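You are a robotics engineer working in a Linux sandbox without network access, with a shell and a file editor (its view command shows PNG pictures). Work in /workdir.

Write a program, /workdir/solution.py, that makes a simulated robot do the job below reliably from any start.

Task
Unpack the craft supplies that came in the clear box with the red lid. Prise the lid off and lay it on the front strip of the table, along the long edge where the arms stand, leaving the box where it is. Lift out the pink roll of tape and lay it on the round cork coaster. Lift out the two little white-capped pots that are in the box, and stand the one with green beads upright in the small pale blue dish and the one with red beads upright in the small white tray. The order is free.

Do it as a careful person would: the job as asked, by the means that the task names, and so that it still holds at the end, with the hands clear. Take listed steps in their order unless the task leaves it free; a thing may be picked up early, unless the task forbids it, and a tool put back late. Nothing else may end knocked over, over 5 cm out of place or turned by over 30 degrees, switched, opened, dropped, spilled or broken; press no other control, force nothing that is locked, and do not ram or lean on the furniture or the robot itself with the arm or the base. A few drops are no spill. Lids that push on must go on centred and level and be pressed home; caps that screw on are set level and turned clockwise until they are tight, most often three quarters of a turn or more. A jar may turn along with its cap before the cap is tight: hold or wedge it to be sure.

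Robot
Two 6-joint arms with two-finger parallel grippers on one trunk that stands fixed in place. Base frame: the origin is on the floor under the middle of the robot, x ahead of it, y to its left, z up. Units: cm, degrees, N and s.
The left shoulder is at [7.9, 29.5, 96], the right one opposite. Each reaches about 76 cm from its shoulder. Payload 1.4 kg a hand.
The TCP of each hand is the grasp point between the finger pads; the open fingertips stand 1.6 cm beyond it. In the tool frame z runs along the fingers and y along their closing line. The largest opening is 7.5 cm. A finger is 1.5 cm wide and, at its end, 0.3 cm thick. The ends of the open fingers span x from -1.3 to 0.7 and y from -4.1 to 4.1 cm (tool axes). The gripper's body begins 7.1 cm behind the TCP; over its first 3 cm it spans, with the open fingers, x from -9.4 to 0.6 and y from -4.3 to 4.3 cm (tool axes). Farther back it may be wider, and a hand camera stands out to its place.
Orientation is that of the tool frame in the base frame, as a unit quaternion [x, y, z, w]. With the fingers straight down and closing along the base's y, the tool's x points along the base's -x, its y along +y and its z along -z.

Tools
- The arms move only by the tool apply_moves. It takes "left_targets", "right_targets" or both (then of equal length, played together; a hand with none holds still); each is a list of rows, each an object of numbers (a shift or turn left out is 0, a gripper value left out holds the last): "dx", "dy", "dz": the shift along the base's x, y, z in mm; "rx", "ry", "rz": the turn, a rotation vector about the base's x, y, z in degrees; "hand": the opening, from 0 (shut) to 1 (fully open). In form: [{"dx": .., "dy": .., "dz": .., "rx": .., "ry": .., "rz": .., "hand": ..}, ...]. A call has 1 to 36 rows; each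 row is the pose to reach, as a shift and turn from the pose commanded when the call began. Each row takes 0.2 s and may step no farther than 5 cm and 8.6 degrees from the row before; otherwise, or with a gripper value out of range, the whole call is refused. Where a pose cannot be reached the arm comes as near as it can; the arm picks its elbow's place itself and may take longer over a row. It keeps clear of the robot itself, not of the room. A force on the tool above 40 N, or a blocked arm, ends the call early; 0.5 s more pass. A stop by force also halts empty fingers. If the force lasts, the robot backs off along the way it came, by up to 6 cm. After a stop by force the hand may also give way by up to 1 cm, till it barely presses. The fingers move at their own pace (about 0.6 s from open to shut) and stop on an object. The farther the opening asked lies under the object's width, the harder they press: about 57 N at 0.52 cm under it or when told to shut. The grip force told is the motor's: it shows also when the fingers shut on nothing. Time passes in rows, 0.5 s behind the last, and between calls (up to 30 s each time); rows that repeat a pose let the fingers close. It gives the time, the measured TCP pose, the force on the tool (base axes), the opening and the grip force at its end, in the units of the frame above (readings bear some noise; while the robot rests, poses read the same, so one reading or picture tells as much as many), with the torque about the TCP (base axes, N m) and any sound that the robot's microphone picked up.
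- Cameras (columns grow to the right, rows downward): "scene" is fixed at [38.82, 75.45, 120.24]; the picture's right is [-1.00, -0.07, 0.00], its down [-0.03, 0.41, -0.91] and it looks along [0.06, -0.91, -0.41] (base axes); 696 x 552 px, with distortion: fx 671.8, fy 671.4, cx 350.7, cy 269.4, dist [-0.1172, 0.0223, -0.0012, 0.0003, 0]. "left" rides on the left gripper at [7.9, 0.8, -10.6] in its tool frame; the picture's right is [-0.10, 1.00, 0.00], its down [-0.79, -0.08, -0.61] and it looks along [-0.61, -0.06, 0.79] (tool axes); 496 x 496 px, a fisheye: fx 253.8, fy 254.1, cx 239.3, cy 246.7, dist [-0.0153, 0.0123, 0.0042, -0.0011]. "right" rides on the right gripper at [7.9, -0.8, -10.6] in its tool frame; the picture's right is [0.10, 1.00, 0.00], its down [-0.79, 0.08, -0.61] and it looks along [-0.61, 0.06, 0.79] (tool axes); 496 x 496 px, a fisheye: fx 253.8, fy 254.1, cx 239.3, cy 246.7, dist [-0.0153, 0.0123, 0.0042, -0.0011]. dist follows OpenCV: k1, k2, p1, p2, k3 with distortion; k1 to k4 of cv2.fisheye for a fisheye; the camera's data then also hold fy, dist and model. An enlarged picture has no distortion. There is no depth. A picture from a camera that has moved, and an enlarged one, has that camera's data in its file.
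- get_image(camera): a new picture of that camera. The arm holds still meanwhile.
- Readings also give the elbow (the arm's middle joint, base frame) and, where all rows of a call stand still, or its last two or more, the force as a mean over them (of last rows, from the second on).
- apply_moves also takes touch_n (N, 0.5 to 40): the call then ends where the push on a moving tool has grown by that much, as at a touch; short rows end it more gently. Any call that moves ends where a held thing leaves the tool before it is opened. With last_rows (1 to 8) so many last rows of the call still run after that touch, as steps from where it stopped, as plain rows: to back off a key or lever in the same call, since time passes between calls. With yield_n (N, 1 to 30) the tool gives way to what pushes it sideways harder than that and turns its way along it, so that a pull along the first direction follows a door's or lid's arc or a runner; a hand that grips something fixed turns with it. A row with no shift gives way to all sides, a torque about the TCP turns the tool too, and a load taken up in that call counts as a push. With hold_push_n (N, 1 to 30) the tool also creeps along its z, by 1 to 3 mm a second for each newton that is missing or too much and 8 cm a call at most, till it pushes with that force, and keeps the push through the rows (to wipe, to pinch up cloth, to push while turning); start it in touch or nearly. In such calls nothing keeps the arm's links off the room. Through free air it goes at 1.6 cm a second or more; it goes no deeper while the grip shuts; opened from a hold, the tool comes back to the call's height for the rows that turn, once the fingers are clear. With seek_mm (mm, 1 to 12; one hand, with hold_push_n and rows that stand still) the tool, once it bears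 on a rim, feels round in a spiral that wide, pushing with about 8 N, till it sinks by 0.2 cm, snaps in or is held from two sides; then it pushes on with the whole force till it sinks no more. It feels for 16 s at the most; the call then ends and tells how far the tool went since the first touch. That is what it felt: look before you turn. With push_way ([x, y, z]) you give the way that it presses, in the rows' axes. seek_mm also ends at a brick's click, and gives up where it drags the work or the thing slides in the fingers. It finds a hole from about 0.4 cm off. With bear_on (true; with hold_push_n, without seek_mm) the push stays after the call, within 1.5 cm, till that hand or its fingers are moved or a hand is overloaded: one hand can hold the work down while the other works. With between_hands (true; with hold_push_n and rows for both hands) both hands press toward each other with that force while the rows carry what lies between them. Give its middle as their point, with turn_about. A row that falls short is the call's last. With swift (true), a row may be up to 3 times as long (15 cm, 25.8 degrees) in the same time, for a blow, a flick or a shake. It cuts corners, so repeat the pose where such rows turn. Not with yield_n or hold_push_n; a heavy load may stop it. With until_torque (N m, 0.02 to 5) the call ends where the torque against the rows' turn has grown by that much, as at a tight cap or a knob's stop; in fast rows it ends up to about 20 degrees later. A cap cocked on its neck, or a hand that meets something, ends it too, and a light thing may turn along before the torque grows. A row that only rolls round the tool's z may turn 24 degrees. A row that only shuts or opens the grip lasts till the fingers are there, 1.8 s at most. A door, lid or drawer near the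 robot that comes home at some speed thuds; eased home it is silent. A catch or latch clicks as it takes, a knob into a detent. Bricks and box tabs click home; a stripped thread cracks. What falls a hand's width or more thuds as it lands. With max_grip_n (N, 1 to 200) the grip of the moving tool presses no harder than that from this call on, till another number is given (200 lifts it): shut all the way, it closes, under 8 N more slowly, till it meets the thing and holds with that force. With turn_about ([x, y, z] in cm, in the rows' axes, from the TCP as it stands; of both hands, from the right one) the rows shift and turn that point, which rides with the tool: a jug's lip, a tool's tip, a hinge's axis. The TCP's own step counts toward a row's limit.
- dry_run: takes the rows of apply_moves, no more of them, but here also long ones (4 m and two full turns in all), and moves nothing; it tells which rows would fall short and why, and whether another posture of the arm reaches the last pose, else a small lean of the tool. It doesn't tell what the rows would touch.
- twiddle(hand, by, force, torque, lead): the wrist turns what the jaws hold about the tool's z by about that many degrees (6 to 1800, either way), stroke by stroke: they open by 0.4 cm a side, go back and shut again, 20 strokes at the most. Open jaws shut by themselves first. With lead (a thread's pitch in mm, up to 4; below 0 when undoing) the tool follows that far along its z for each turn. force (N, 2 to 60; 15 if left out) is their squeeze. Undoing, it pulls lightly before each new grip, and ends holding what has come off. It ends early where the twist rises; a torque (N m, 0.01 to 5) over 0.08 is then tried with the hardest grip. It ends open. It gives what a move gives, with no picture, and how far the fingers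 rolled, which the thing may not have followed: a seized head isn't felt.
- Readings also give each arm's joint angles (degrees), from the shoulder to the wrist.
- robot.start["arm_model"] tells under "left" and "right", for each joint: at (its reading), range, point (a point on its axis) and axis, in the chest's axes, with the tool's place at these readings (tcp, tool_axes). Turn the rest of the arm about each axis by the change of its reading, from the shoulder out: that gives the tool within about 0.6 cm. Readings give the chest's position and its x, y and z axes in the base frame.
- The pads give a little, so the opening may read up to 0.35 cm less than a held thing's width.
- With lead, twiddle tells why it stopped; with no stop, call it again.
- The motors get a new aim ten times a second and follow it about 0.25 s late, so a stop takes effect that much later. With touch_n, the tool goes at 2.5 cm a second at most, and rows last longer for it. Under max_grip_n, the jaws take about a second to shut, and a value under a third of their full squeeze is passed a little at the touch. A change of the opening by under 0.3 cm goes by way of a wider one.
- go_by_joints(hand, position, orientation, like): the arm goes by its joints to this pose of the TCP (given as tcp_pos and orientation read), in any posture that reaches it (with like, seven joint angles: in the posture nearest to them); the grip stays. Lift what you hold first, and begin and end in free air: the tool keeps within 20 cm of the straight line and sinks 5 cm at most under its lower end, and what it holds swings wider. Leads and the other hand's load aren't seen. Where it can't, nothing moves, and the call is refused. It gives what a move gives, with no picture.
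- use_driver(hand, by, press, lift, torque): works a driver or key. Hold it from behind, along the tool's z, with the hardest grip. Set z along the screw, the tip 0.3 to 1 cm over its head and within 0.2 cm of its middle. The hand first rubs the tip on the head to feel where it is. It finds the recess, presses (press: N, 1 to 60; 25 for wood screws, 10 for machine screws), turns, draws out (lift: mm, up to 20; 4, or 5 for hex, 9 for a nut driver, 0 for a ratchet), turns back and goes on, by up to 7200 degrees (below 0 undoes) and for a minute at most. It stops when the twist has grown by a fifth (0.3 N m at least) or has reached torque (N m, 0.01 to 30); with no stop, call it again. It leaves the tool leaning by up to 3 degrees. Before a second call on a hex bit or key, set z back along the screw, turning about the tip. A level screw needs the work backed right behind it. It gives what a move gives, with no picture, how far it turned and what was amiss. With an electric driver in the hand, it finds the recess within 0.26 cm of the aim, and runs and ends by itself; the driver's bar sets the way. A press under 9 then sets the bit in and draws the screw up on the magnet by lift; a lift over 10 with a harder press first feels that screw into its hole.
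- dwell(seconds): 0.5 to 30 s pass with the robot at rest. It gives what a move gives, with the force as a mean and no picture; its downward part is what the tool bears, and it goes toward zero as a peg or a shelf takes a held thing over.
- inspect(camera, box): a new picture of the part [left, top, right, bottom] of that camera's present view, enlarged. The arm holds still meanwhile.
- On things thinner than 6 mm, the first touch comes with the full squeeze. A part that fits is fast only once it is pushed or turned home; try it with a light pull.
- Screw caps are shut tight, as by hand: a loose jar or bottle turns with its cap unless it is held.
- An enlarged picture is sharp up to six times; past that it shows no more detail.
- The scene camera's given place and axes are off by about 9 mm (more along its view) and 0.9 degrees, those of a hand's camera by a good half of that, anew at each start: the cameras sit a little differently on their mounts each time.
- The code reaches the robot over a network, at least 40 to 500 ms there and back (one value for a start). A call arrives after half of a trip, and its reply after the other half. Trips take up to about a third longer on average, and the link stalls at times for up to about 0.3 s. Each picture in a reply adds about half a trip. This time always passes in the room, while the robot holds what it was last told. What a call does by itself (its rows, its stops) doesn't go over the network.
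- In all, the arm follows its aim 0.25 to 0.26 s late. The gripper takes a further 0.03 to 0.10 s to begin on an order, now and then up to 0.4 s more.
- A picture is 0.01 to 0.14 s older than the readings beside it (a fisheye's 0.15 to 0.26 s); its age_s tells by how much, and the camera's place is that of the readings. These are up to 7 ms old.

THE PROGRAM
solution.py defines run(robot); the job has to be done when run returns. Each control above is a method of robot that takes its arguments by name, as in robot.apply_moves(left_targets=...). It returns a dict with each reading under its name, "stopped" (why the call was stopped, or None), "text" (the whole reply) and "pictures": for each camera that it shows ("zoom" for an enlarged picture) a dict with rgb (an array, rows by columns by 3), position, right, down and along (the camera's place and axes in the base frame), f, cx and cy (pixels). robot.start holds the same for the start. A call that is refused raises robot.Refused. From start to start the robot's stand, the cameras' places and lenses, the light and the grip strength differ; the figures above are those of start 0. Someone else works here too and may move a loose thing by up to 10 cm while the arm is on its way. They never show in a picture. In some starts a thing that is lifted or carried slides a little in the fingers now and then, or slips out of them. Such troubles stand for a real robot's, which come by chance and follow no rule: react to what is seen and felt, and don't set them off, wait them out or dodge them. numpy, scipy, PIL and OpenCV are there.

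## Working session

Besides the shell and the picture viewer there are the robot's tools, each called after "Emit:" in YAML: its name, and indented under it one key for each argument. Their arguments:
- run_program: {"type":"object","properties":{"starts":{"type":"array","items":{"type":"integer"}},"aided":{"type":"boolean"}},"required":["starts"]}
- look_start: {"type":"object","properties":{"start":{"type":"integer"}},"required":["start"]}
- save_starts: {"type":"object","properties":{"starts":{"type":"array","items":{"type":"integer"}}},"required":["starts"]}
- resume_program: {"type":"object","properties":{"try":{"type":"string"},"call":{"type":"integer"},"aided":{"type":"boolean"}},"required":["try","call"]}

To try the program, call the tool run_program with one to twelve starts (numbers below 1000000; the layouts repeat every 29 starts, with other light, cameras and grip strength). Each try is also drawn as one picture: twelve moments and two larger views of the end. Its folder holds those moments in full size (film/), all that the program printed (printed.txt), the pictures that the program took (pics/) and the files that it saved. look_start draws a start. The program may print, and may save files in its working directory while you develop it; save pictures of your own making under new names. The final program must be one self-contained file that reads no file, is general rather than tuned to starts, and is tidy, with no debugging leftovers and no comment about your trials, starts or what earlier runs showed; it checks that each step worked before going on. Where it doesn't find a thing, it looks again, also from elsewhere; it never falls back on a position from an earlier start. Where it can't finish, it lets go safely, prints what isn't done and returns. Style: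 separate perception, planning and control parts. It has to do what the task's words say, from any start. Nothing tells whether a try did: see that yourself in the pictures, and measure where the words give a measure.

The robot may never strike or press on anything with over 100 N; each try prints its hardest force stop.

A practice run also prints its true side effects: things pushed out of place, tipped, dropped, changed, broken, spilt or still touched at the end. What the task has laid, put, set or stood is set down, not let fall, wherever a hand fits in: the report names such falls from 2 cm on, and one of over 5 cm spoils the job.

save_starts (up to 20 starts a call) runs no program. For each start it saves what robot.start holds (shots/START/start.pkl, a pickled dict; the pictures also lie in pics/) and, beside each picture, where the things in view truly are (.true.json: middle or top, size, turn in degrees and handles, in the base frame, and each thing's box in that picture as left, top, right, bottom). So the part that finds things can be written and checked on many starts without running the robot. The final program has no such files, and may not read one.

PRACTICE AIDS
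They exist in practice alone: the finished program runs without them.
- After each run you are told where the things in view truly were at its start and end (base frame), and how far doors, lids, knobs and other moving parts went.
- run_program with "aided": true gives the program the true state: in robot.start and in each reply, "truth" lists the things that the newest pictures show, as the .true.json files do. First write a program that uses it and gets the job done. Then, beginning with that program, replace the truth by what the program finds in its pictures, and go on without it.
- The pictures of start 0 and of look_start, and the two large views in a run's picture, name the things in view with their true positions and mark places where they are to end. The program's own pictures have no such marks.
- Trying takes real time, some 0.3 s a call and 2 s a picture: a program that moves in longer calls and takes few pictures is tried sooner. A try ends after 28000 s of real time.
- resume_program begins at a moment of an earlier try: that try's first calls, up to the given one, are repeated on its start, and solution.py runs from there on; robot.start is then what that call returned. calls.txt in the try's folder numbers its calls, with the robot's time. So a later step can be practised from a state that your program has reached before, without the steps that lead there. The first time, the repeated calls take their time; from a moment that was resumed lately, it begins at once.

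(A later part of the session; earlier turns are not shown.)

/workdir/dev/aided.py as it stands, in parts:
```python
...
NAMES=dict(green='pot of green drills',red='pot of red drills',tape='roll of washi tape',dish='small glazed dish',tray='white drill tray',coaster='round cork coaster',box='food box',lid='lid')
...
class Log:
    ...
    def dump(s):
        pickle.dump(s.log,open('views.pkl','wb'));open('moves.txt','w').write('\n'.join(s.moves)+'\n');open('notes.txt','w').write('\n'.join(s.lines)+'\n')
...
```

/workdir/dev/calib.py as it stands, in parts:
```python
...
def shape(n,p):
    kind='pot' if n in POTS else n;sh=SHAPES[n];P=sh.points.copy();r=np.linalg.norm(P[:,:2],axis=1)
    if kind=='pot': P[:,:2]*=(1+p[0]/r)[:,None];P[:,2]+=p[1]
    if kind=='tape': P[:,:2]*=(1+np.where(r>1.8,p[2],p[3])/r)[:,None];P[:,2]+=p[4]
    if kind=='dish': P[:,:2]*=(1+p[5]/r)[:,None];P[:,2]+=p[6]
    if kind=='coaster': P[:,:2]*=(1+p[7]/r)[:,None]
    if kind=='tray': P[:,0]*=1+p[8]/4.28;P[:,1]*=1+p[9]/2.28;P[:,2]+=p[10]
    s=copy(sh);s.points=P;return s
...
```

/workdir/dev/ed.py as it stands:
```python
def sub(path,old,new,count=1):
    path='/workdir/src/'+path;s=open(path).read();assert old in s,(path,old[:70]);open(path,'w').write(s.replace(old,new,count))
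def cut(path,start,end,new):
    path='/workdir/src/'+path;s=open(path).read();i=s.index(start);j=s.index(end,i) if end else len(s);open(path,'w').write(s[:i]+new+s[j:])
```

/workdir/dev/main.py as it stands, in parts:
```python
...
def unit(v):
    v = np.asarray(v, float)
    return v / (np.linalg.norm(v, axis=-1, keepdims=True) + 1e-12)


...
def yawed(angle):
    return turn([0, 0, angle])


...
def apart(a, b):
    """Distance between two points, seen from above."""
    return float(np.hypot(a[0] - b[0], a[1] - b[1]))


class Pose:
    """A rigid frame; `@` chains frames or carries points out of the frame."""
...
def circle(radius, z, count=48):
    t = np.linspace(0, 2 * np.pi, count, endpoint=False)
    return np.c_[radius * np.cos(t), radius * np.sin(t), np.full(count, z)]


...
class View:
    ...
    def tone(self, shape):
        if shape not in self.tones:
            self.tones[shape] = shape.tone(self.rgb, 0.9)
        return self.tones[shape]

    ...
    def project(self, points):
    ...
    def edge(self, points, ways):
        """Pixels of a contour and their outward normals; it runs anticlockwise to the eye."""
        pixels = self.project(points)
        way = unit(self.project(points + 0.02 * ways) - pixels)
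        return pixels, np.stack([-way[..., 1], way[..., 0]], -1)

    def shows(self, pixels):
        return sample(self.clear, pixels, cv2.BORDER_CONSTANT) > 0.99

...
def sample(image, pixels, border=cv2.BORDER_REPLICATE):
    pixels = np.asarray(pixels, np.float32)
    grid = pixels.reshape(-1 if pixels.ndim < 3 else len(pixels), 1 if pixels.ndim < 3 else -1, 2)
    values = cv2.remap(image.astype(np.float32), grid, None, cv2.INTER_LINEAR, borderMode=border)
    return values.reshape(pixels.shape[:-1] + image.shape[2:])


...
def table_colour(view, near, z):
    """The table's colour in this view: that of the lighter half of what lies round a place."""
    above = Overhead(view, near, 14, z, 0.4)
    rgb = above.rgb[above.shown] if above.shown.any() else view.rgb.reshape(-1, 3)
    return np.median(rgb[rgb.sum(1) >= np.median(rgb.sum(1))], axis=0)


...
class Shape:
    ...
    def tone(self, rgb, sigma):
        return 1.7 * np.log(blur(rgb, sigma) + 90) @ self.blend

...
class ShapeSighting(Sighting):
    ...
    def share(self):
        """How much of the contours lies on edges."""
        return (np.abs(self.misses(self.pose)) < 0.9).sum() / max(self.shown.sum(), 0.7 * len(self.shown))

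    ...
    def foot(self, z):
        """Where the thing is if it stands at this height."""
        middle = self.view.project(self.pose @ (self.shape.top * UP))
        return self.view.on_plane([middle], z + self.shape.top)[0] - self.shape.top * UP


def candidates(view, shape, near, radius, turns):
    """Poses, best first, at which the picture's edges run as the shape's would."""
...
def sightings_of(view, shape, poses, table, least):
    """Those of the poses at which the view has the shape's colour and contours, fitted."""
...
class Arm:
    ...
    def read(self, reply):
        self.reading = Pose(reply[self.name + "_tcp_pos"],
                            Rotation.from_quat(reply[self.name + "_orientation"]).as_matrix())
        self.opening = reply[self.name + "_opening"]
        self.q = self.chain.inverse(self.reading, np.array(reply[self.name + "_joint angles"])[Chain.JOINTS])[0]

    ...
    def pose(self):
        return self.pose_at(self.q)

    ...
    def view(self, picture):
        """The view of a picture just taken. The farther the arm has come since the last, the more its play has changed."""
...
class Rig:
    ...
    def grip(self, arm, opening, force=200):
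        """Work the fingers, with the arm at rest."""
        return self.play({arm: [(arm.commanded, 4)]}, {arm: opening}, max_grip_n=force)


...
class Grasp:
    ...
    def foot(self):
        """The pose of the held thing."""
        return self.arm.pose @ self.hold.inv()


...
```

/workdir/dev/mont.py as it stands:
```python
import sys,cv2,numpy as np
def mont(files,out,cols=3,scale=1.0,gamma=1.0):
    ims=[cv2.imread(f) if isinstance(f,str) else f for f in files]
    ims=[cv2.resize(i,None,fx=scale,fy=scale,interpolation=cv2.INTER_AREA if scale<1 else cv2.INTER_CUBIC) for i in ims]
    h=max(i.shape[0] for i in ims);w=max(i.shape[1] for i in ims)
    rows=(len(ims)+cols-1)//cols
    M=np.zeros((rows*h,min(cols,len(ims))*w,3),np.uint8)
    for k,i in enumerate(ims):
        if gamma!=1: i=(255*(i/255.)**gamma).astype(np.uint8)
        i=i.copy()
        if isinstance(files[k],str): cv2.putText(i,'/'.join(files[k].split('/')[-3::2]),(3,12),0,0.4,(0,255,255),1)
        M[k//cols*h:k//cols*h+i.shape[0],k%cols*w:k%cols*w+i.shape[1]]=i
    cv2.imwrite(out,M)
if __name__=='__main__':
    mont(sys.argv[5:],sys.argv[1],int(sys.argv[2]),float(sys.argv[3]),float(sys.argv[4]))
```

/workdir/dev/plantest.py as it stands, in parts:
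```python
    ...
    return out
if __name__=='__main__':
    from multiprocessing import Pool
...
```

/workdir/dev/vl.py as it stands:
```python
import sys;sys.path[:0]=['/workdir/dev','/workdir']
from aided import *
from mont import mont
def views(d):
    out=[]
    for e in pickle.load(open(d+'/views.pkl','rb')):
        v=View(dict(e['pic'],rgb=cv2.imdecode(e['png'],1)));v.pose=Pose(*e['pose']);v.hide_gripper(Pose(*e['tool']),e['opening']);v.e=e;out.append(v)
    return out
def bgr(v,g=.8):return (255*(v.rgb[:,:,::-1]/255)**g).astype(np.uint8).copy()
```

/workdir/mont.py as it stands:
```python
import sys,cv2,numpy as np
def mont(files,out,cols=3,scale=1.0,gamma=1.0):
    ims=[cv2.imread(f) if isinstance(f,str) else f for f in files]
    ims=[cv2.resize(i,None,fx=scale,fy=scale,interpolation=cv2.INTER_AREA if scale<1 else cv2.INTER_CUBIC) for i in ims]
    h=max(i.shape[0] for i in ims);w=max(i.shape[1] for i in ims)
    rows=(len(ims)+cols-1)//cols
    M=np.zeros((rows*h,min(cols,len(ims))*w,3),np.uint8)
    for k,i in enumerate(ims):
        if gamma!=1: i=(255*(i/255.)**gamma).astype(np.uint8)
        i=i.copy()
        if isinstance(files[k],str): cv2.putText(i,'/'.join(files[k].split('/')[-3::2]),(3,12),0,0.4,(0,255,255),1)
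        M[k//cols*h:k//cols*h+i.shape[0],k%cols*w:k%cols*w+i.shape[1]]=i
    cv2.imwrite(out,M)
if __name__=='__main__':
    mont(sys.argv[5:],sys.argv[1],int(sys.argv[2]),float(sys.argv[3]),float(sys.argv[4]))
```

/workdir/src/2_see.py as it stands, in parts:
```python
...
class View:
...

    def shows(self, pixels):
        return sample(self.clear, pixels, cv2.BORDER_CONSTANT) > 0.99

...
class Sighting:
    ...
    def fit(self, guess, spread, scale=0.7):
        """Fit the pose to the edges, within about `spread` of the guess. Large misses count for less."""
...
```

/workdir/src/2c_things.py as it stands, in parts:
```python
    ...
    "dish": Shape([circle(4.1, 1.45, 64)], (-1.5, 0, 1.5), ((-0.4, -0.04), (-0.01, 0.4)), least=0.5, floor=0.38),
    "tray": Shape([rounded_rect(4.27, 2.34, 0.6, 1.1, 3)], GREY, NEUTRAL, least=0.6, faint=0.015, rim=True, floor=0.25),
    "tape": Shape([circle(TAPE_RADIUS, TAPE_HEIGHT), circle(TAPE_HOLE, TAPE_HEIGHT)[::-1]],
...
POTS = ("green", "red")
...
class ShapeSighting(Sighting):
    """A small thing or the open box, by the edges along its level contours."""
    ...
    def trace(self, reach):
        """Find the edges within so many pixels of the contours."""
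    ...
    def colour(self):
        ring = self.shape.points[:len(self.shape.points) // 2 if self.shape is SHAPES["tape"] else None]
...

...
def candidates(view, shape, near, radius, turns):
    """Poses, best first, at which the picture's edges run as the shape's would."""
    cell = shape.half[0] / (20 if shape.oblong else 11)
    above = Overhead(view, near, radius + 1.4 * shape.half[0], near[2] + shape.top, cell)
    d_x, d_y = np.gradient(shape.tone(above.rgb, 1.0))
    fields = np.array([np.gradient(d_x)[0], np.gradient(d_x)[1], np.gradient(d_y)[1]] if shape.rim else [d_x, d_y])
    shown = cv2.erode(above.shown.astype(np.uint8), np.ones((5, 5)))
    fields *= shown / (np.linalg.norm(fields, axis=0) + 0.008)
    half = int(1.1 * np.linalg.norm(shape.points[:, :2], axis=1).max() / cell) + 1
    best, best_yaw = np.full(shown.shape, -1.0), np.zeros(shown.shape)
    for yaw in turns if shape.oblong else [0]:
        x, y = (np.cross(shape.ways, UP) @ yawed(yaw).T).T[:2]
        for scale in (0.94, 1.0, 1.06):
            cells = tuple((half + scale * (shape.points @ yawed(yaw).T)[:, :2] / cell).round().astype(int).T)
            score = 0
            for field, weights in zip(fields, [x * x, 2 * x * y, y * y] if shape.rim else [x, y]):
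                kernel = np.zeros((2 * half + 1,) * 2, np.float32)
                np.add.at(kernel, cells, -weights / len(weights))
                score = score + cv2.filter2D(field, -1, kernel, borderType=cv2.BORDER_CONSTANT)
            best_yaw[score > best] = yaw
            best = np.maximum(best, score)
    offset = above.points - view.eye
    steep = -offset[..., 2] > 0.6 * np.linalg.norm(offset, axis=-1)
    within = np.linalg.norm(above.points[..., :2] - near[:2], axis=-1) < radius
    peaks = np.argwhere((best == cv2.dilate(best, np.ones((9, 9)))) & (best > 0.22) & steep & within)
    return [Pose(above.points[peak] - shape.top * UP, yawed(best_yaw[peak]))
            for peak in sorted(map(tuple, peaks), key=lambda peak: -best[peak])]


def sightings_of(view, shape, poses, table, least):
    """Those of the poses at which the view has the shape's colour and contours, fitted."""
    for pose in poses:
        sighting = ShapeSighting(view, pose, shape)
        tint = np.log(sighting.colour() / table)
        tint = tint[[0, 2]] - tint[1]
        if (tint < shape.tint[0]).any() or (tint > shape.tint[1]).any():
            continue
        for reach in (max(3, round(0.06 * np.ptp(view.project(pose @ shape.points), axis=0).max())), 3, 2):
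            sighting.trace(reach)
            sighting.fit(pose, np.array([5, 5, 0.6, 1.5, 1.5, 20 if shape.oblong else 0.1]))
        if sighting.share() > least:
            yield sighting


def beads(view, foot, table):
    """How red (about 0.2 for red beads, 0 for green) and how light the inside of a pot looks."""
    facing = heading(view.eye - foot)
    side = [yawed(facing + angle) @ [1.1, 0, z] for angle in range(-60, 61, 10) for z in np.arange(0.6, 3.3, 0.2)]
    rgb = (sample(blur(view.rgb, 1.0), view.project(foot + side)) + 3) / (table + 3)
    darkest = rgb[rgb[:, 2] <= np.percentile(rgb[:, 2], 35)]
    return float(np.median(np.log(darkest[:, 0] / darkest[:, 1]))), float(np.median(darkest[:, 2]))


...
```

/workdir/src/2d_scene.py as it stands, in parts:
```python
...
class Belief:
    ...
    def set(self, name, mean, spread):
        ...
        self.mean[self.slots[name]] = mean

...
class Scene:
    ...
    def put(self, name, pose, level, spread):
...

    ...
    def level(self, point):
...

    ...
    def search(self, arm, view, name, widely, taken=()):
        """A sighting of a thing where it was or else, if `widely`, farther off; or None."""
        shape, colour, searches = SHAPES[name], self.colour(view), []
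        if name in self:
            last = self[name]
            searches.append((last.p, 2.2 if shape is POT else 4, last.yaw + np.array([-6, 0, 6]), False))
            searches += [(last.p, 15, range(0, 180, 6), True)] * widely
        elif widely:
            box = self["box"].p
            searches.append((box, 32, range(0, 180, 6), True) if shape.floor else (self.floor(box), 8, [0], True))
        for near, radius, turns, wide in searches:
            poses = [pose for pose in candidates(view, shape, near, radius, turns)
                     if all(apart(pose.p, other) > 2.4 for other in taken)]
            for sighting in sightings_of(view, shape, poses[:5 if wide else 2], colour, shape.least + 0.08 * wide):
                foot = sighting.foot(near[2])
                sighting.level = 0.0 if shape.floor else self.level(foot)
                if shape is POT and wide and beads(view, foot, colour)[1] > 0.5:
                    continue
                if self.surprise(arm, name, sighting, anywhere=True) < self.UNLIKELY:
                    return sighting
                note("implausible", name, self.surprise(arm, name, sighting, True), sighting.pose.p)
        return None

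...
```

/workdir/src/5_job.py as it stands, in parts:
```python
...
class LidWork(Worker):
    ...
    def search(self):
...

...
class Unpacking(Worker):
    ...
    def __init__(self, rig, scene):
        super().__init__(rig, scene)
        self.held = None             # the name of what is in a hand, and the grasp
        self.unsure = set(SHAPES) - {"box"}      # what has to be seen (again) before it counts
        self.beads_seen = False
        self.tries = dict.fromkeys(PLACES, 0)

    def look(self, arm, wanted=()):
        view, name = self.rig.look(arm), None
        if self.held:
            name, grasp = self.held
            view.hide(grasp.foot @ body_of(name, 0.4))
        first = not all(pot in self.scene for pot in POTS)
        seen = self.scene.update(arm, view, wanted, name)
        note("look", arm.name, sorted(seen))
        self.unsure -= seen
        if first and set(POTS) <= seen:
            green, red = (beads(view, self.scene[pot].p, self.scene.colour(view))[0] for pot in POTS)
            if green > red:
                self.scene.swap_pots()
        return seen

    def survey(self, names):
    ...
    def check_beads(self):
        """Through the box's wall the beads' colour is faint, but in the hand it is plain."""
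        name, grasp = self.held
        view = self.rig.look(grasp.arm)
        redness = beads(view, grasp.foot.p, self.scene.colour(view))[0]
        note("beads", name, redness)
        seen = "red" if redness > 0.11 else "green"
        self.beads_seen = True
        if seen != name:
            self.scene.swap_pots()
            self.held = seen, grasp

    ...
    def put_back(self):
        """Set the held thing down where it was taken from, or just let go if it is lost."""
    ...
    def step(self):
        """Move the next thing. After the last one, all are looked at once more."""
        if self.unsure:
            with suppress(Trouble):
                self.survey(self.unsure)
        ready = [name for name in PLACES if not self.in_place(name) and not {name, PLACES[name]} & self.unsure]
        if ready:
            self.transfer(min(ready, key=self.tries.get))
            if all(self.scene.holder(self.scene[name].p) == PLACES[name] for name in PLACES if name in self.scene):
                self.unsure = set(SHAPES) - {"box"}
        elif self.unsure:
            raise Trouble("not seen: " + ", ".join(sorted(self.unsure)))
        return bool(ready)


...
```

View /tmp/m.png

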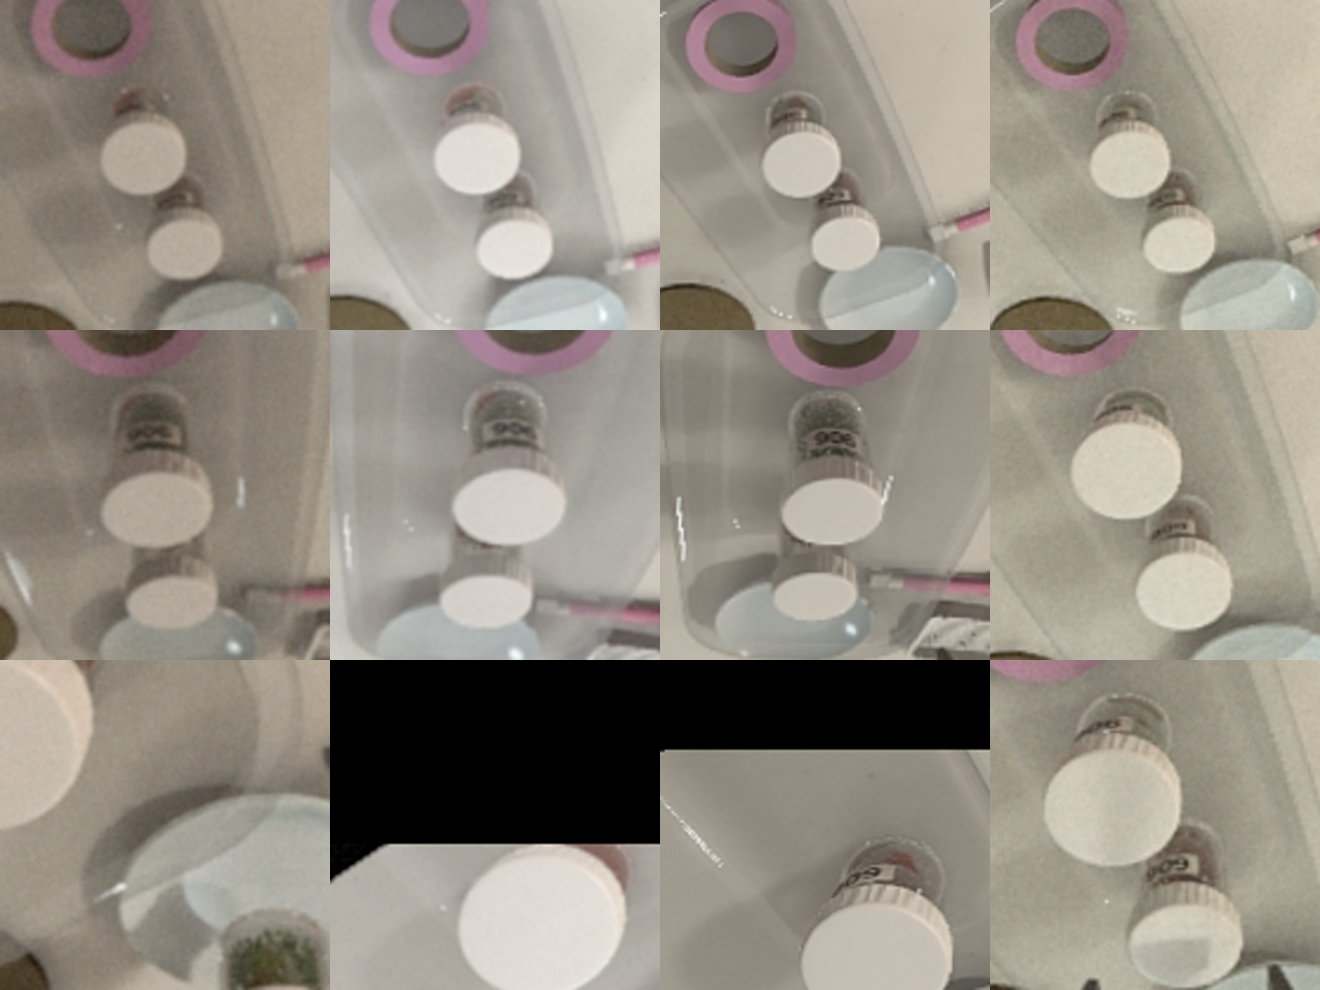

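```bash
cd /workdir; for s in 105 110 111 112 113 114 115; do echo == $s; grep -E "look.*[a-z][0-9]+/|implaus|MOVE|over |cling|down|grip" runs/040_start$s/notes.txt | grep -v "lid down\|lid grip" | cut -c1-150 | awk '/cling/{printf "   cling %s\n",$4; next} {print}' | tr -s ' ' | paste -sd'|' | sed 's/| cling/ cling/g; s/|\([0-9 ]*s v[0-9]* down\)/\n\1/g' | cut -c1-520; done
```

```text
== 105
 44s v6 look l li22/1 fix [-0.0 0.0 0.1 0.3 0.0 -0.0] err [0.0 0.7] +-0.0 z-0.3|123s v17 MOVE r goal [47.0 -1.6 90.5] off [-1.77 -0.86 0.89] [-0. 1. 4.] cmd-read [0.1 -0.8 0.3] q [21. 43. 71. 48. 47. 22.] sag [-0.3 -0.9 0.2 3.7|127s v17 MOVE r goal [28.0 -33.0 95.9] off [-1.68 0.05 1.04] [1. 3. 2.] cmd-read [-0.4 -0.7 -0.4] q [ -7. -3. 110. 74. 89. -10.] sag [0.1 -0.5 0.
200s v24 down [0.13 0.05 0.13] room 0.87|203s v24 grip 3.02|216s v26 implausible red 22.69 [51.35 8.14 74.43]|229s v27 over green dish | true [-0.1 0.1] 74.90 1 cling -0.09|246s v30 implausible red 22.99 [51.39 8.18 74.57]|260s v31 look r ta5 tr40/3 re1 gr1 fix [0.2 -0.1 -0.5 -1.0 -0.0 0.1] err [0.4 0.1] +-1.7 z-0.2
276s v32 down [-0.3 -0.18 0.42] room 0.58|279s v32 grip 0.97|305s v34 over tape coaster | true [-0.5 0.3] 75.80 1 cling -0.24|336s v38 look l co0 di2 tr75/1 re3 fix [-0.0 0.1 -0.0 0.1 -0.3 -0.1] err [0.1 0.1] +-1.2 z-0.2
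345s v39 down [-0.1 -0.06 -0. ] room 0.96|347s v39 grip 3.06|360s v41 look l di7 tr188/1 fix [-0.1 -0.2 0.0 -0.8 -0.0 -0.2] err [0.4 0.5] +-0.0 z-0.2|376s v43 over red tray | true [ 0. -0.1] 75.30 1 cling -0.21
== 110
107s v11 look l ta2 di1 co1 tr229/1 gr2 re2 fix [-0.1 -0.1 -0.1 0.1 -0.3 0.0] err [0.1 0.5] +-1.3 z-0.1
118s v12 down [ 0.08 -0.11 0.18] room 0.89|121s v12 grip 3.07|134s v14 look l di3 tr172/0 fix [-0.0 -0.0 0.1 -0.6 -0.0 -0.0] err [0.3 0.8] +-0.0 z-0.1|148s v16 over red tray | true [0.2 0.1] 75.40 1 cling -0.22|179s v21 look l ta0 tr48/1 gr3 fix [-0.0 -0.0 0.0 0.3 -0.1 0.0] err [-0.3 0.7] +-1.0 z-0.1
184s v21 down [-0.17 0.05 -0.09] room 0.93|186s v21 grip 3.00|199s v23 look l co2 di2 tr45/3 re3 fix [0.0 -0.3 -0.1 -0.0 0.2 -0.2] err [0.2 0.8] +-0.1 z-0.1|210s v24 over green dish | true [0.1 0. ] 75.70 0 cling 0.05|241s v28 look r ta2 di6 tr235/1 gr2 fix [0.4 0.1 -0.2 -0.9 0.3 1.2] err [-0.1 0.1] +-1.7 z-0.1
255s v29 down [-0.04 0.12 0.21] room 1.63|257s v29 grip 0.89|284s v31 over tape coaster | true [ 0.1 -0.1] 75.80 1 cling -0.01|316s v35 look l ta2 co2 di14 tr248/0 re2 gr3 fix [-0.0 0.0 0.1 -0.1 0.2 -0.7] err [0.1 0.6] +-0.2 z-0.1
== 111
125s v12 down [-0.04 -0.03 0.04] room 0.81|128s v12 grip 3.02|153s v15 over green dish | true [0.1 0. ] 75.50 0 cling -0.02|170s v18 look l tr0 di1 co2 gr3 re19/18 fix [-0.0 0.0 -0.1 0.2 -0.1 0.1] err [0.6 -0.1] +-0.1 z-0.2
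200s v20 down [-0.09 -0.12 0.31] room 1.10|203s v20 grip 0.99|230s v22 over tape coaster | true [-0.3 0.2] 76.20 2 cling -0.18
269s v27 down [-0.01 0.02 0.01] room 0.88|272s v27 grip 3.02|299s v30 over red tray | true [-0.6 0. ] 74.60 1 cling 0.10
== 112
109s v12 down [-0.02 -0.05 0.17] room 0.66|111s v12 grip 3.00|123s v14 implausible red 30.19 [41.28 -2.8 74.57]|132s v15 over green dish | true [ 0. -0.1] 75.50 1 cling 0.00|148s v18 implausible red 26.66 [41.3 -2.81 74.58]|160s v19 look r ta1 di4 tr298/1 re1 gr2 fix [0.1 -0.1 -0.1 -0.8 -0.1 -0.1] err [0.3 -0.6] +-1.8 z-0.4
171s v20 down [-0.14 -0.09 -0.05] room 1.59|173s v20 grip 0.99|197s v22 over tape coaster | true [ 0. -0.1] 75.50 2 cling 0.01|223s v26 look l co0 ta1 tr155/0 gr2 re3 fix [0.0 0.1 -0.0 0.1 -0.1 0.1] err [0.3 -0.2] +-0.1 z-0.4
231s v27 down [ 0.1 -0.01 0.49] room 1.04|233s v27 grip 3.03|250s v30 over red tray | true [0.2 0.1] 75.50 0 cling -0.18
== 113
 40s v6 look l li21/0 fix [-0.6 -0.3 0.0 0.1 0.6 -0.8] err [-0.5 -0.6] +-0.0 z-0.1| 40s v7 look r li15/0 fix [-0.6 0.0 0.0 -0.2 0.4 0.7] err [-0.4 -0.5] +-0.0 z-0.1
147s v18 down [ 0.18 -0.17 0.2 ] room 0.75|149s v18 grip 3.00|168s v21 look l di2 tr303/4 re2 fix [-0.0 0.0 0.1 0.4 -0.3 -0.0] err [-0.7 -0.5] +-1.0 z-0.3|172s v21 over green dish | true [-0.1 0. ] 74.60 1 cling 0.04|187s v24 look l di4 co3 tr209/2 gr2 re12 fix [-0.2 0.0 -0.3 0.0 0.1 -0.1] err [-0.4 -0.1] +-0.2 z-0.3
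216s v26 down [-0.04 0.06 0.3 ] room 0.95|218s v26 grip 0.95|245s v28 over tape coaster | true [-0.3 -0.1] 75.40 1 cling -0.16|276s v32 look l ta3 co1 di12 tr72/1 re4 fix [0.0 -0.1 0.2 -0.2 -0.6 -0.0] err [-0.6 -0.3] +-1.2 z-0.3
283s v33 down [ 0.06 -0.03 0.33] room 0.87|286s v33 grip 3.04|297s v35 look l di5 tr52/0 fix [0.0 -0.1 0.1 -0.3 0.4 0.0] err [-0.4 -0.2] +-0.1 z-0.3|309s v36 over red tray | true [ 0.4 -0.3] 75.70 2 cling -0.04
== 114
112s v12 down [-0.14 0.03 -0.01] room 0.84|114s v12 grip 3.06|132s v15 over green dish | true [0.2 0.1] 75.60 1 cling -0.08
168s v20 down [ 0.01 -0.04 -0.05] room 1.72|170s v20 grip 0.99|190s v22 over tape coaster | true [0. 0.] 75.80 1 cling 0.04|218s v26 look l ta1 co1 di6 tr110/1 re2 fix [-0.0 -0.0 -0.1 0.1 -0.7 0.0] err [-0.3 -0.2] +-1.1 z-0.3
229s v27 down [-0.01 -0.06 0.16] room 0.99|231s v27 grip 3.03|243s v29 look l tr44/2 fix [-0.0 -0.0 0.2 -0.1 0.3 -0.0] err [0.2 0.3] +-0.0 z-0.3|257s v31 over red tray | true [-0.2 0.1] 74.80 0 cling -0.21
== 115
124s v12 down [ 0.05 -0.12 0.42] room 0.73|127s v12 grip 3.04|147s v15 over red tray | true [ 0. -0.1] 75.20 1 cling -0.09
185s v20 down [ 0.07 -0.08 0.28] room 0.96|188s v20 grip 3.04|213s v23 over green dish | true [0.1 0. ] 75.50 0 cling 0.06
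261s v28 down [-0.01 0.05 0.07] room 1.47|264s v28 grip 0.98|289s v30 over tape coaster | true [-0.1 -0.2] 75.60 4 cling 0.03
```

```bash
cd /workdir; for s in 105 110 111 112 113 114 115; do echo == $s; grep -E " over | set .*true|cling" runs/040_start$s/notes.txt | sed 's/^ *[0-9]*s v[0-9]* //; s/cling [-0-9.]* \[[^]]*\]/rel/' | tr -s ' ' | paste -d' ' - - - | cut -c1-170; done; cat > /tmp/c3.py <<'EOF'
import sys;sys.path.insert(0,'/workdir/dev')
from vl import *
ims=[]
for s,k in ((105,31),(105,38),(110,11),(110,21),(110,28),(112,19),(113,21),(114,26)):
    V=views('runs/040_start%d'%s);v=V[k];e=v.e
    if 'after' in e: v.pose=Pose(*e['after'])@Pose(*e['tool']).inv()@v.pose
    P=Pose(*V[k+1].e['things']['tray']);c=v.project(P.p).astype(int);h=55
    im=cv2.copyMakeBorder(bgr(v,.9),100,100,100,100,0)[c[1]+100-h:c[1]+100+h,c[0]+100-h:c[0]+100+h];im=cv2.resize(im,(330,330),interpolation=cv2.INTER_CUBIC)
    for p in v.project(P@SHAPES['tray'].points):cv2.circle(im,tuple(((p-c+h+.5)*3).astype(int)),1,(0,0,255),-1)
    ims.append(im)
cv2.imwrite('/tmp/m.png',np.vstack([np.hstack(ims[:4]),np.hstack(ims[4:])]))
EOF
python /tmp/c3.py
```

```text
== 105
over green dish | true [-0.1 0.1] 74.90 1 set [ 0.02 -0.11 0.13] | true [0.3 0. ] 74.40 0 rel | true [ 0.3 -0.1] 74.40 0
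over tape coaster | true [-0.5 0.3] 75.80 1 set [-0.02 0.05 -0.06] | true [-0.5 0.3] 74.50 0 rel | true [-0.4 0.3] 74.50 0
over red tray | true [ 0. -0.1] 75.30 1 set [0.19 0.06 0.1 ] | true [ 0.3 -0.2] 74.30 1 rel | true [ 0.4 -0.2] 74.30 0
== 110
over red tray | true [0.2 0.1] 75.40 1 set [0.24 0.04 0.19] | true [0.4 0. ] 74.20 1 rel | true [0.4 0. ] 74.30 0
over green dish | true [0.1 0. ] 75.70 0 set [ 0.02 -0.04 0.08] | true [0.1 0. ] 74.40 0 rel | true [ 0.2 -0.1] 74.40 0
over tape coaster | true [ 0.1 -0.1] 75.80 1 set [ 0.07 -0. -0.07] | true [-0.2 -0.1] 74.50 1 rel | true [-0.1 -0.1] 74.50 0
== 111
over green dish | true [0.1 0. ] 75.50 0 set [ 0.09 -0.07 0.11] | true [ 0.2 -0.1] 74.40 1 rel | true [ 0.2 -0.1] 74.40 0
over tape coaster | true [-0.3 0.2] 76.20 2 set [0.13 0.05 0.11] | true [-0.5 0.1] 74.40 2 rel | true [-0.4 0. ] 74.50 0
over red tray | true [-0.6 0. ] 74.60 1 set [ 0.23 -0.05 0.14] | true [ 0.2 -0.2] 74.20 1 rel | true [ 0.4 -0.2] 74.30 0
== 112
over green dish | true [ 0. -0.1] 75.50 1 set [ 0.08 -0.25 0.16] | true [ 0.2 -0.2] 74.40 1 rel | true [ 0.2 -0.2] 74.40 0
over tape coaster | true [ 0. -0.1] 75.50 2 set [ 0.01 -0.09 0.03] | true [0. 0.] 74.50 2 rel | true [0. 0.] 74.50 0
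over red tray | true [0.2 0.1] 75.50 0 set [ 0.05 -0. 0.07] | true [0.2 0. ] 74.20 0 rel | true [0.2 0. ] 74.30 0
== 113
over green dish | true [-0.1 0. ] 74.60 1 set [ 0.11 -0.15 0.2 ] | true [ 0.4 -0.2] 74.40 0 rel | true [ 0.5 -0.1] 74.40 0
over tape coaster | true [-0.3 -0.1] 75.40 1 set [-0.09 0.09 -0.03] | true [-0.2 -0.1] 74.50 1 rel | true [-0.2 0. ] 74.50 0
over red tray | true [ 0.4 -0.3] 75.70 2 set [ 0.09 -0.13 -0.01] | true [ 0.3 -0.2] 74.20 1 rel | true [ 0.4 -0.2] 74.30 0
== 114
over green dish | true [0.2 0.1] 75.60 1 set [0.08 0.01 0.11] | true [0.4 0. ] 74.40 0 rel | true [ 0.6 -0.1] 74.40 0
over tape coaster | true [0. 0.] 75.80 1 set [ 0.04 0.01 -0.02] | true [0. 0.] 74.50 1 rel | true [0. 0.] 74.50 0
over red tray | true [-0.2 0.1] 74.80 0 set [ 0.28 -0.06 0.14] | true [ 0.3 -0.2] 74.20 0 rel | true [ 0.4 -0.2] 74.30 0
== 115
over red tray | true [ 0. -0.1] 75.20 1 set [0.08 0.02 0.27] | true [ 0.1 -0.1] 74.20 1 rel | true [ 0.1 -0.1] 74.30 0
over green dish | true [0.1 0. ] 75.50 0 set [-0.01 0.11 0.08] | true [0.1 0.1] 74.40 0 rel | true [0.1 0. ] 74.40 0
over tape coaster | true [-0.1 -0.2] 75.60 4 set [-0.01 -0. -0.03] | true [ 0. -0.2] 74.50 4 rel | true [-0.1 -0.2] 74.50 0
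```

View /tmp/m.png

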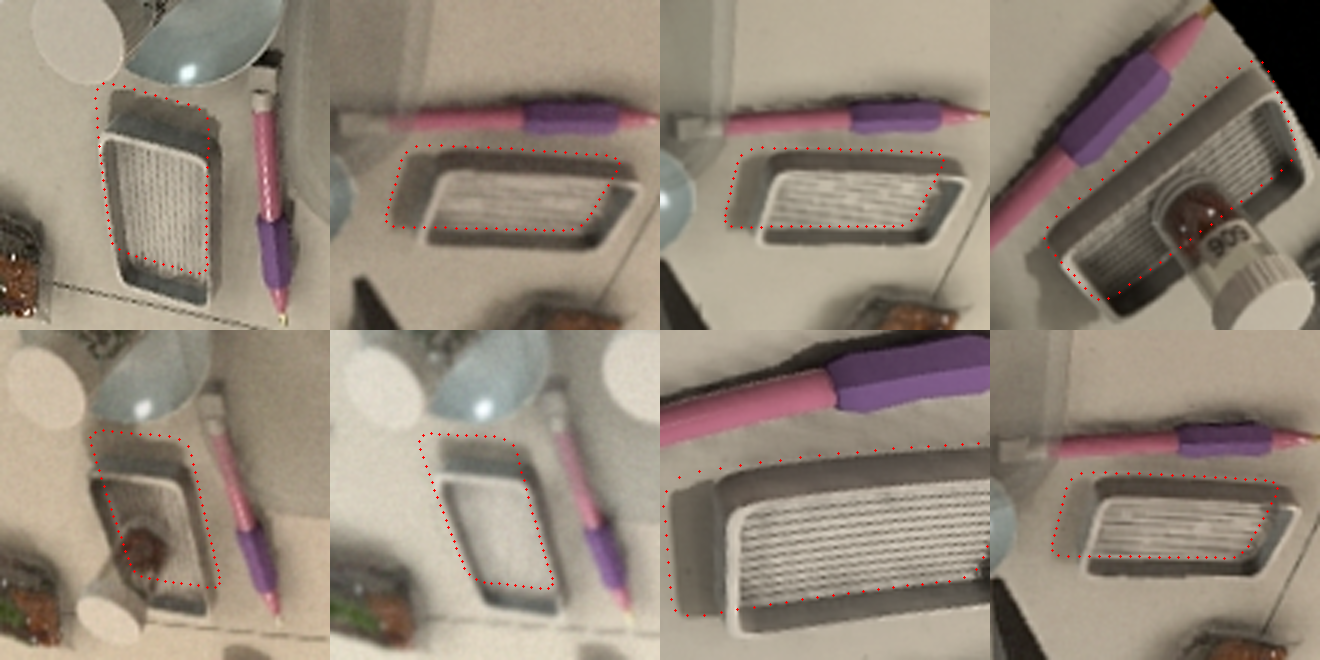

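```bash
cd /workdir; cat > dev/traytest.py <<'EOF'
import sys;sys.path.insert(0,'/workdir/dev')
from vl import *
import glob
cv2.setNumThreads(1)
main.note=lambda *a:None
def one(d):
    V=views(d);out=[];sh=SHAPES['tray']
    for k,v in enumerate(V[:-1]):
        e=v.e;nx=V[k+1].e
        if 'dish' not in nx['things'] or 'after' not in e or NAMES['tray'] not in nx['truth']:continue
        v.pose=Pose(*e['after'])@Pose(*e['tool']).inv()@v.pose
        off=nx['things']['dish'][0][:2]-nx['truth'][NAMES['dish']]['centre'][:2]
        t=nx['truth'][NAMES['tray']];P=Pose([*(t['centre'][:2]+off),nx['table']],yawed(t['yaw']))
        vis=v.shows(v.project(P@sh.points)).mean();el=-unit(P.p-v.eye)[2]
        col=table_colour(v,e['box'][0],e['table'])
        c=candidates(v,sh,P.p,4,P.yaw+np.array([-6,0,6]))[:4];R=[]
        for i,p in enumerate(c):
            for s in sightings_of(v,sh,[p],col,0.3):
                pix,nor=v.edge(s.pose@sh.points,sh.ways@s.pose.R.T);w=max(2,0.3*v.focal[0]/np.linalg.norm(P.p-v.eye))
                T=v.tone(sh);r=(sample(T,pix)-np.maximum(sample(T,pix+w*nor),sample(T,pix-w*nor)))[s.shown]
                R.append((i,s.foot(P.p[2])[:2]-P.p[:2],s.share(),np.mean(r>.01),np.clip(r,-.03,.06).mean()))
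        out.append((d[-3:],k,vis,el,np.linalg.norm(P.p-v.eye),R))
    return out
if __name__=='__main__':
    from multiprocessing import Pool
    out=sum(Pool(2).map(one,sorted(glob.glob('runs/040_start1*'))+glob.glob('runs/032_start10[67]')),[])
    pickle.dump(out,open('/tmp/tray.pkl','wb'))
    O=[o for o in out if o[2]>.6 and o[3]>.62]
    good=[r for o in O for r in o[5] if np.hypot(*r[1])<.7];bad=[r for o in out for r in o[5] if np.hypot(*r[1])>.9]
    print(len(O),'views; with good',sum(any(np.hypot(*r[1])<.7 and r[2]>.6 for r in o[5]) for o in O),'good rank',np.bincount([r[0] for r in good]))
    for n,L in(('good',good),('bad',bad),('bad>.6',[r for r in bad if r[2]>.6])):
        print(n,len(L))
        if L:print(np.percentile([r[2:] for r in L],[0,5,25,50,75,95,100],axis=0).T.round(3)*[[1],[1],[10]])
    print('bias',np.mean([r[1] for r in good if r[2]>.6],0),np.std([r[1] for r in good if r[2]>.6],0))
EOF
OMP_NUM_THREADS=1 python dev/traytest.py
```

```text
74 views; with good 71 good rank [71  3  3  3]
good 80
[[ 0.6   0.79  0.86  0.96  1.    1.    1.  ]
 [ 0.18  0.26  0.41  0.52  0.59  0.66  0.67]
 [-0.15 -0.07  0.06  0.16  0.22  0.28  0.3 ]]
bad 195
[[ 0.31  0.4   0.53  0.71  0.78  0.83  0.86]
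 [ 0.    0.    0.02  0.12  0.22  0.3   0.38]
 [-0.3  -0.29 -0.27 -0.16 -0.09 -0.02  0.03]]
bad>.6 126
[[ 0.6   0.62  0.71  0.76  0.79  0.84  0.86]
 [ 0.    0.    0.02  0.07  0.22  0.28  0.38]
 [-0.3  -0.29 -0.27 -0.22 -0.11 -0.04  0.  ]]
bias [-0.    0.12] [0.24 0.1 ]
```

```bash
cd /workdir; p(){ echo == $1; awk -v a=$2 -v b=$3 '{t=$1+0} t>=a&&t<=b' runs/040_start$1/moves.txt | sed 's/ sag.*//' | cut -c1-150; awk -v a=$2 -v b=$3 '{t=$1+0} t>=a&&t<=b' runs/040_start$1/notes.txt | cut -c1-150; }; p 113 150 182; p 111 275 305
```

```text
== 113
155s MOVE l goal [46.6 1.7 85.3] off [ 0.02 -0.04  0.13] [-0. -0. -0.] cmd-read [0.1 -0.1 0.7] q [ 38.  40.  79.  39. 110.  56.]
159s MOVE l goal [59.2 2.2 85.4] off [ 0.1  -0.26  0.23] [-1. -1. -0.] cmd-read [0.1 0.3 -0.2] q [27. 66. 33. 47. 92. 14.]
166s MOVE l goal [59.3 2.3 81.1] off [ 0.01  0.05 -0.15] [-0. -0.  0.] cmd-read [0.1 0.2 0.0] q [27. 68. 40. 40. 92. 14.]
172s MOVE l goal [59.4 2.3 79.4] off [-0.37  0.09 -0.83] [ 0.  1. -0.] cmd-read [0.2 0.1 0.2] q [27. 69. 41. 38. 91. 14.]
174s MOVE l goal [59.4 2.3 77.7] off [ 0.11 -0.15  0.6 ] [-0. -0.  0.] cmd-read [-0.1 0.3 -0.8] q [27. 70. 42. 36. 91. 14.]
182s MOVE l goal [59.5 2.1 80.9] off [ 0.42 -0.24  1.58] [-1. -1. -0.] cmd-read [-0.1 0.1 -0.1] q [27. 68. 37. 41. 91. 14.]
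156s v19 beads red -0.02
156s v19 plan dish left -17.46 30.00
161s v20 look l tr2 di2 co1 re1 fix [-0.2 -0.1 -0.3 0.1 -0.0 -0.1] err [-0.3 -0.0] +-0.3 z-0.2
168s v21 look l di2 tr303/4 re2 fix [-0.0 0.0 0.1 0.4 -0.3 -0.0] err [-0.7 -0.5] +-1.0 z-0.3
172s v21    TRUE green [60.1, 2.2, 76.9] -123 1
172s v21 over green dish | true [-0.1  0. ] 74.60 1
174s v21    TRUE green [60.6, 2.0, 76.6] -123 0
174s v21 set [ 0.11 -0.15  0.2 ] | true [ 0.4 -0.2] 74.40 0
== 111
278s MOVE l goal [50.8 7.0 85.6] off [ 0.07 -0.13 -0.08] [-0. -0. -0.] cmd-read [0.0 0.6 0.5] q [ 30.  47.  67.  49. 108.  36.]
283s MOVE l goal [62.1 18.5 85.5] off [-0.19  0.12  0.47] [-0.  1.  0.] cmd-read [-0.2 0.5 -0.9] q [12. 71. 21. 65. 90. -4.]
292s MOVE l goal [62.0 18.5 81.2] off [-0.09 -0.    0.03] [ 0. -0.  0.] cmd-read [0.1 0.4 -0.7] q [12. 64. 45. 46. 92. -5.]
299s MOVE l goal [62.0 18.5 79.5] off [-0.54  0.03 -0.72] [0. 1. 0.] cmd-read [0.3 0.3 0.7] q [13. 66. 48. 43. 92. -5.]
301s MOVE l goal [62.0 18.5 77.8] off [ 0.23 -0.05  0.54] [-0. -0. -0.] cmd-read [-0.2 0.6 -1.3] q [13. 67. 47. 41. 92. -5.]
280s v28 beads red 0.27
280s v28 plan tray left -11.58 25.00
285s v29 look l tr3 di6 gr5 fix [0.2 -0.1 0.1 -0.6 0.4 -0.0] err [0.6 -0.2] +-0.1 z-0.2
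293s v30 look l tr4 fix [-0.0 0.2 -0.0 0.1 0.1 0.0] err [0.6 -0.1] +-0.0 z-0.2
299s v30    TRUE red [61.4, 18.5, 76.8] -115 1
299s v30 over red tray | true [-0.6  0. ] 74.60 1
301s v30    TRUE red [62.2, 18.3, 76.5] -115 1
301s v30 set [ 0.23 -0.05  0.14] | true [ 0.2 -0.2] 74.20 1
```

```bash
cd /workdir; cat > /tmp/e4.py <<'EOF'
import sys;sys.path.insert(0,'/workdir/dev')
from ed import *
sub('2c_things.py','''    offset = above.points - view.eye
    steep = -offset[..., 2] > 0.6 * np.linalg.norm(offset, axis=-1)
''','''    steep = view.steepness(above.points) > 0.5
''')
sub('2_see.py','''    def shows(self, pixels):''','''    def steepness(self, points):
        """The sine of the angle at which the camera looks down on points."""
        return unit(self.eye - points)[..., 2]

    def shows(self, pixels):''')
sub('2c_things.py','NEUTRAL, least=0.6, faint=0.015','NEUTRAL, least=0.7, faint=0.015')
cut('2c_things.py','def sightings_of(','def beads(','''def sightings_of(view, shape, poses, table, least):
    """Those of the poses at which the view has the shape's colour and contours, fitted, best first.
    A poorer fit beside a better one is its shadow's, and a glancing view tells too little."""
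    found = []
    for pose in poses:
        sighting = ShapeSighting(view, pose, shape)
        tint = np.log(sighting.colour() / table)
        tint = tint[[0, 2]] - tint[1]
        if (tint < shape.tint[0]).any() or (tint > shape.tint[1]).any():
            continue
        for reach in (max(3, round(0.06 * np.ptp(view.project(pose @ shape.points), axis=0).max())), 3, 2):
            sighting.trace(reach)
            sighting.fit(pose, np.array([5, 5, 0.6, 1.5, 1.5, 20 if shape.oblong else 0.1]))
        found.append(sighting)
    found.sort(key=ShapeSighting.share, reverse=True)
    return [sighting for k, sighting in enumerate(found)
            if sighting.share() > least and view.steepness(sighting.pose @ (shape.top * UP)) > 0.6
            and all(apart(sighting.pose.p, better.pose.p) > shape.half[0] for better in found[:k])]


''')
sub('2d_scene.py','poses[:5 if wide else 2]','poses[:6 if wide else 3]')
sub('5_job.py','''        first = not all(pot in self.scene for pot in POTS)
''','')
cut('5_job.py','''        if first and set(POTS) <= seen:''','''        return seen
''','')
sub('5_job.py','''        """Through the box's wall the beads' colour is faint, but in the hand it is plain."""''','''        """Tell the pots apart. In the box reflections falsify the beads' colour, but in the hand it is plain."""''')
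sub('5_job.py','''        else:
            self.held = None
            self.rig.grip(grasp.arm, grasp.opening)

    def transfer''','''        else:
            self.scene.put(name, grasp.foot, self.scene.level(grasp.foot.p), [3, 3, 0])
            self.held = None
            self.rig.grip(grasp.arm, grasp.opening)

    def transfer''')
sub('5_job.py','''        if self.unsure:
            with suppress(Trouble):''','''        if self.held:
            self.put_back()
        if self.unsure:
            with suppress(Trouble):''')
EOF
python /tmp/e4.py; sh dev/devsol.sh
cat > dev/sumr.py <<'EOF'
import sys,glob,re
for d in sorted(glob.glob('/workdir/runs/%s_start*'%sys.argv[1])):
    L=open(d+'/notes.txt').read().split('\n');o=[]
    pop=[l.split()[3] for l in L if ' press ' in l and l.endswith("'pop']")]
    o.append('pop'+(pop[0] if pop else '-'))
    for l in L:
        t=l.split()[0] if l.strip() else ''
        if 'PRINT' in l:o.append(t+' '+l.split('PRINT')[1].replace('A step failed','F')[:90])
        elif 'TXT' in l:o.append(t+' '+re.sub(r'; the commanded pose.*one','',l.split('TXT')[1])[:130])
        elif 'MOVE' in l:o.append(t+' OFF'+re.search(r'off (\[[^\]]*\])',l)[1].replace('  ',' '))
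        elif 'look' in l:o+=[t+' '+m for m in re.findall(r'[a-z][a-z]\d+/\d+',l) if int(re.search(r'\d+',m)[0])>22]
        elif 'cling' in l and 'true' in l:o.append('put'+re.sub(r'\s+',' ',l.split('true')[1]))
    print(d.split('/')[-1][4:],' |'.join(o)[:int(sys.argv[2]) if len(sys.argv)>2 else 600])
EOF
```

```text
(no output)
```

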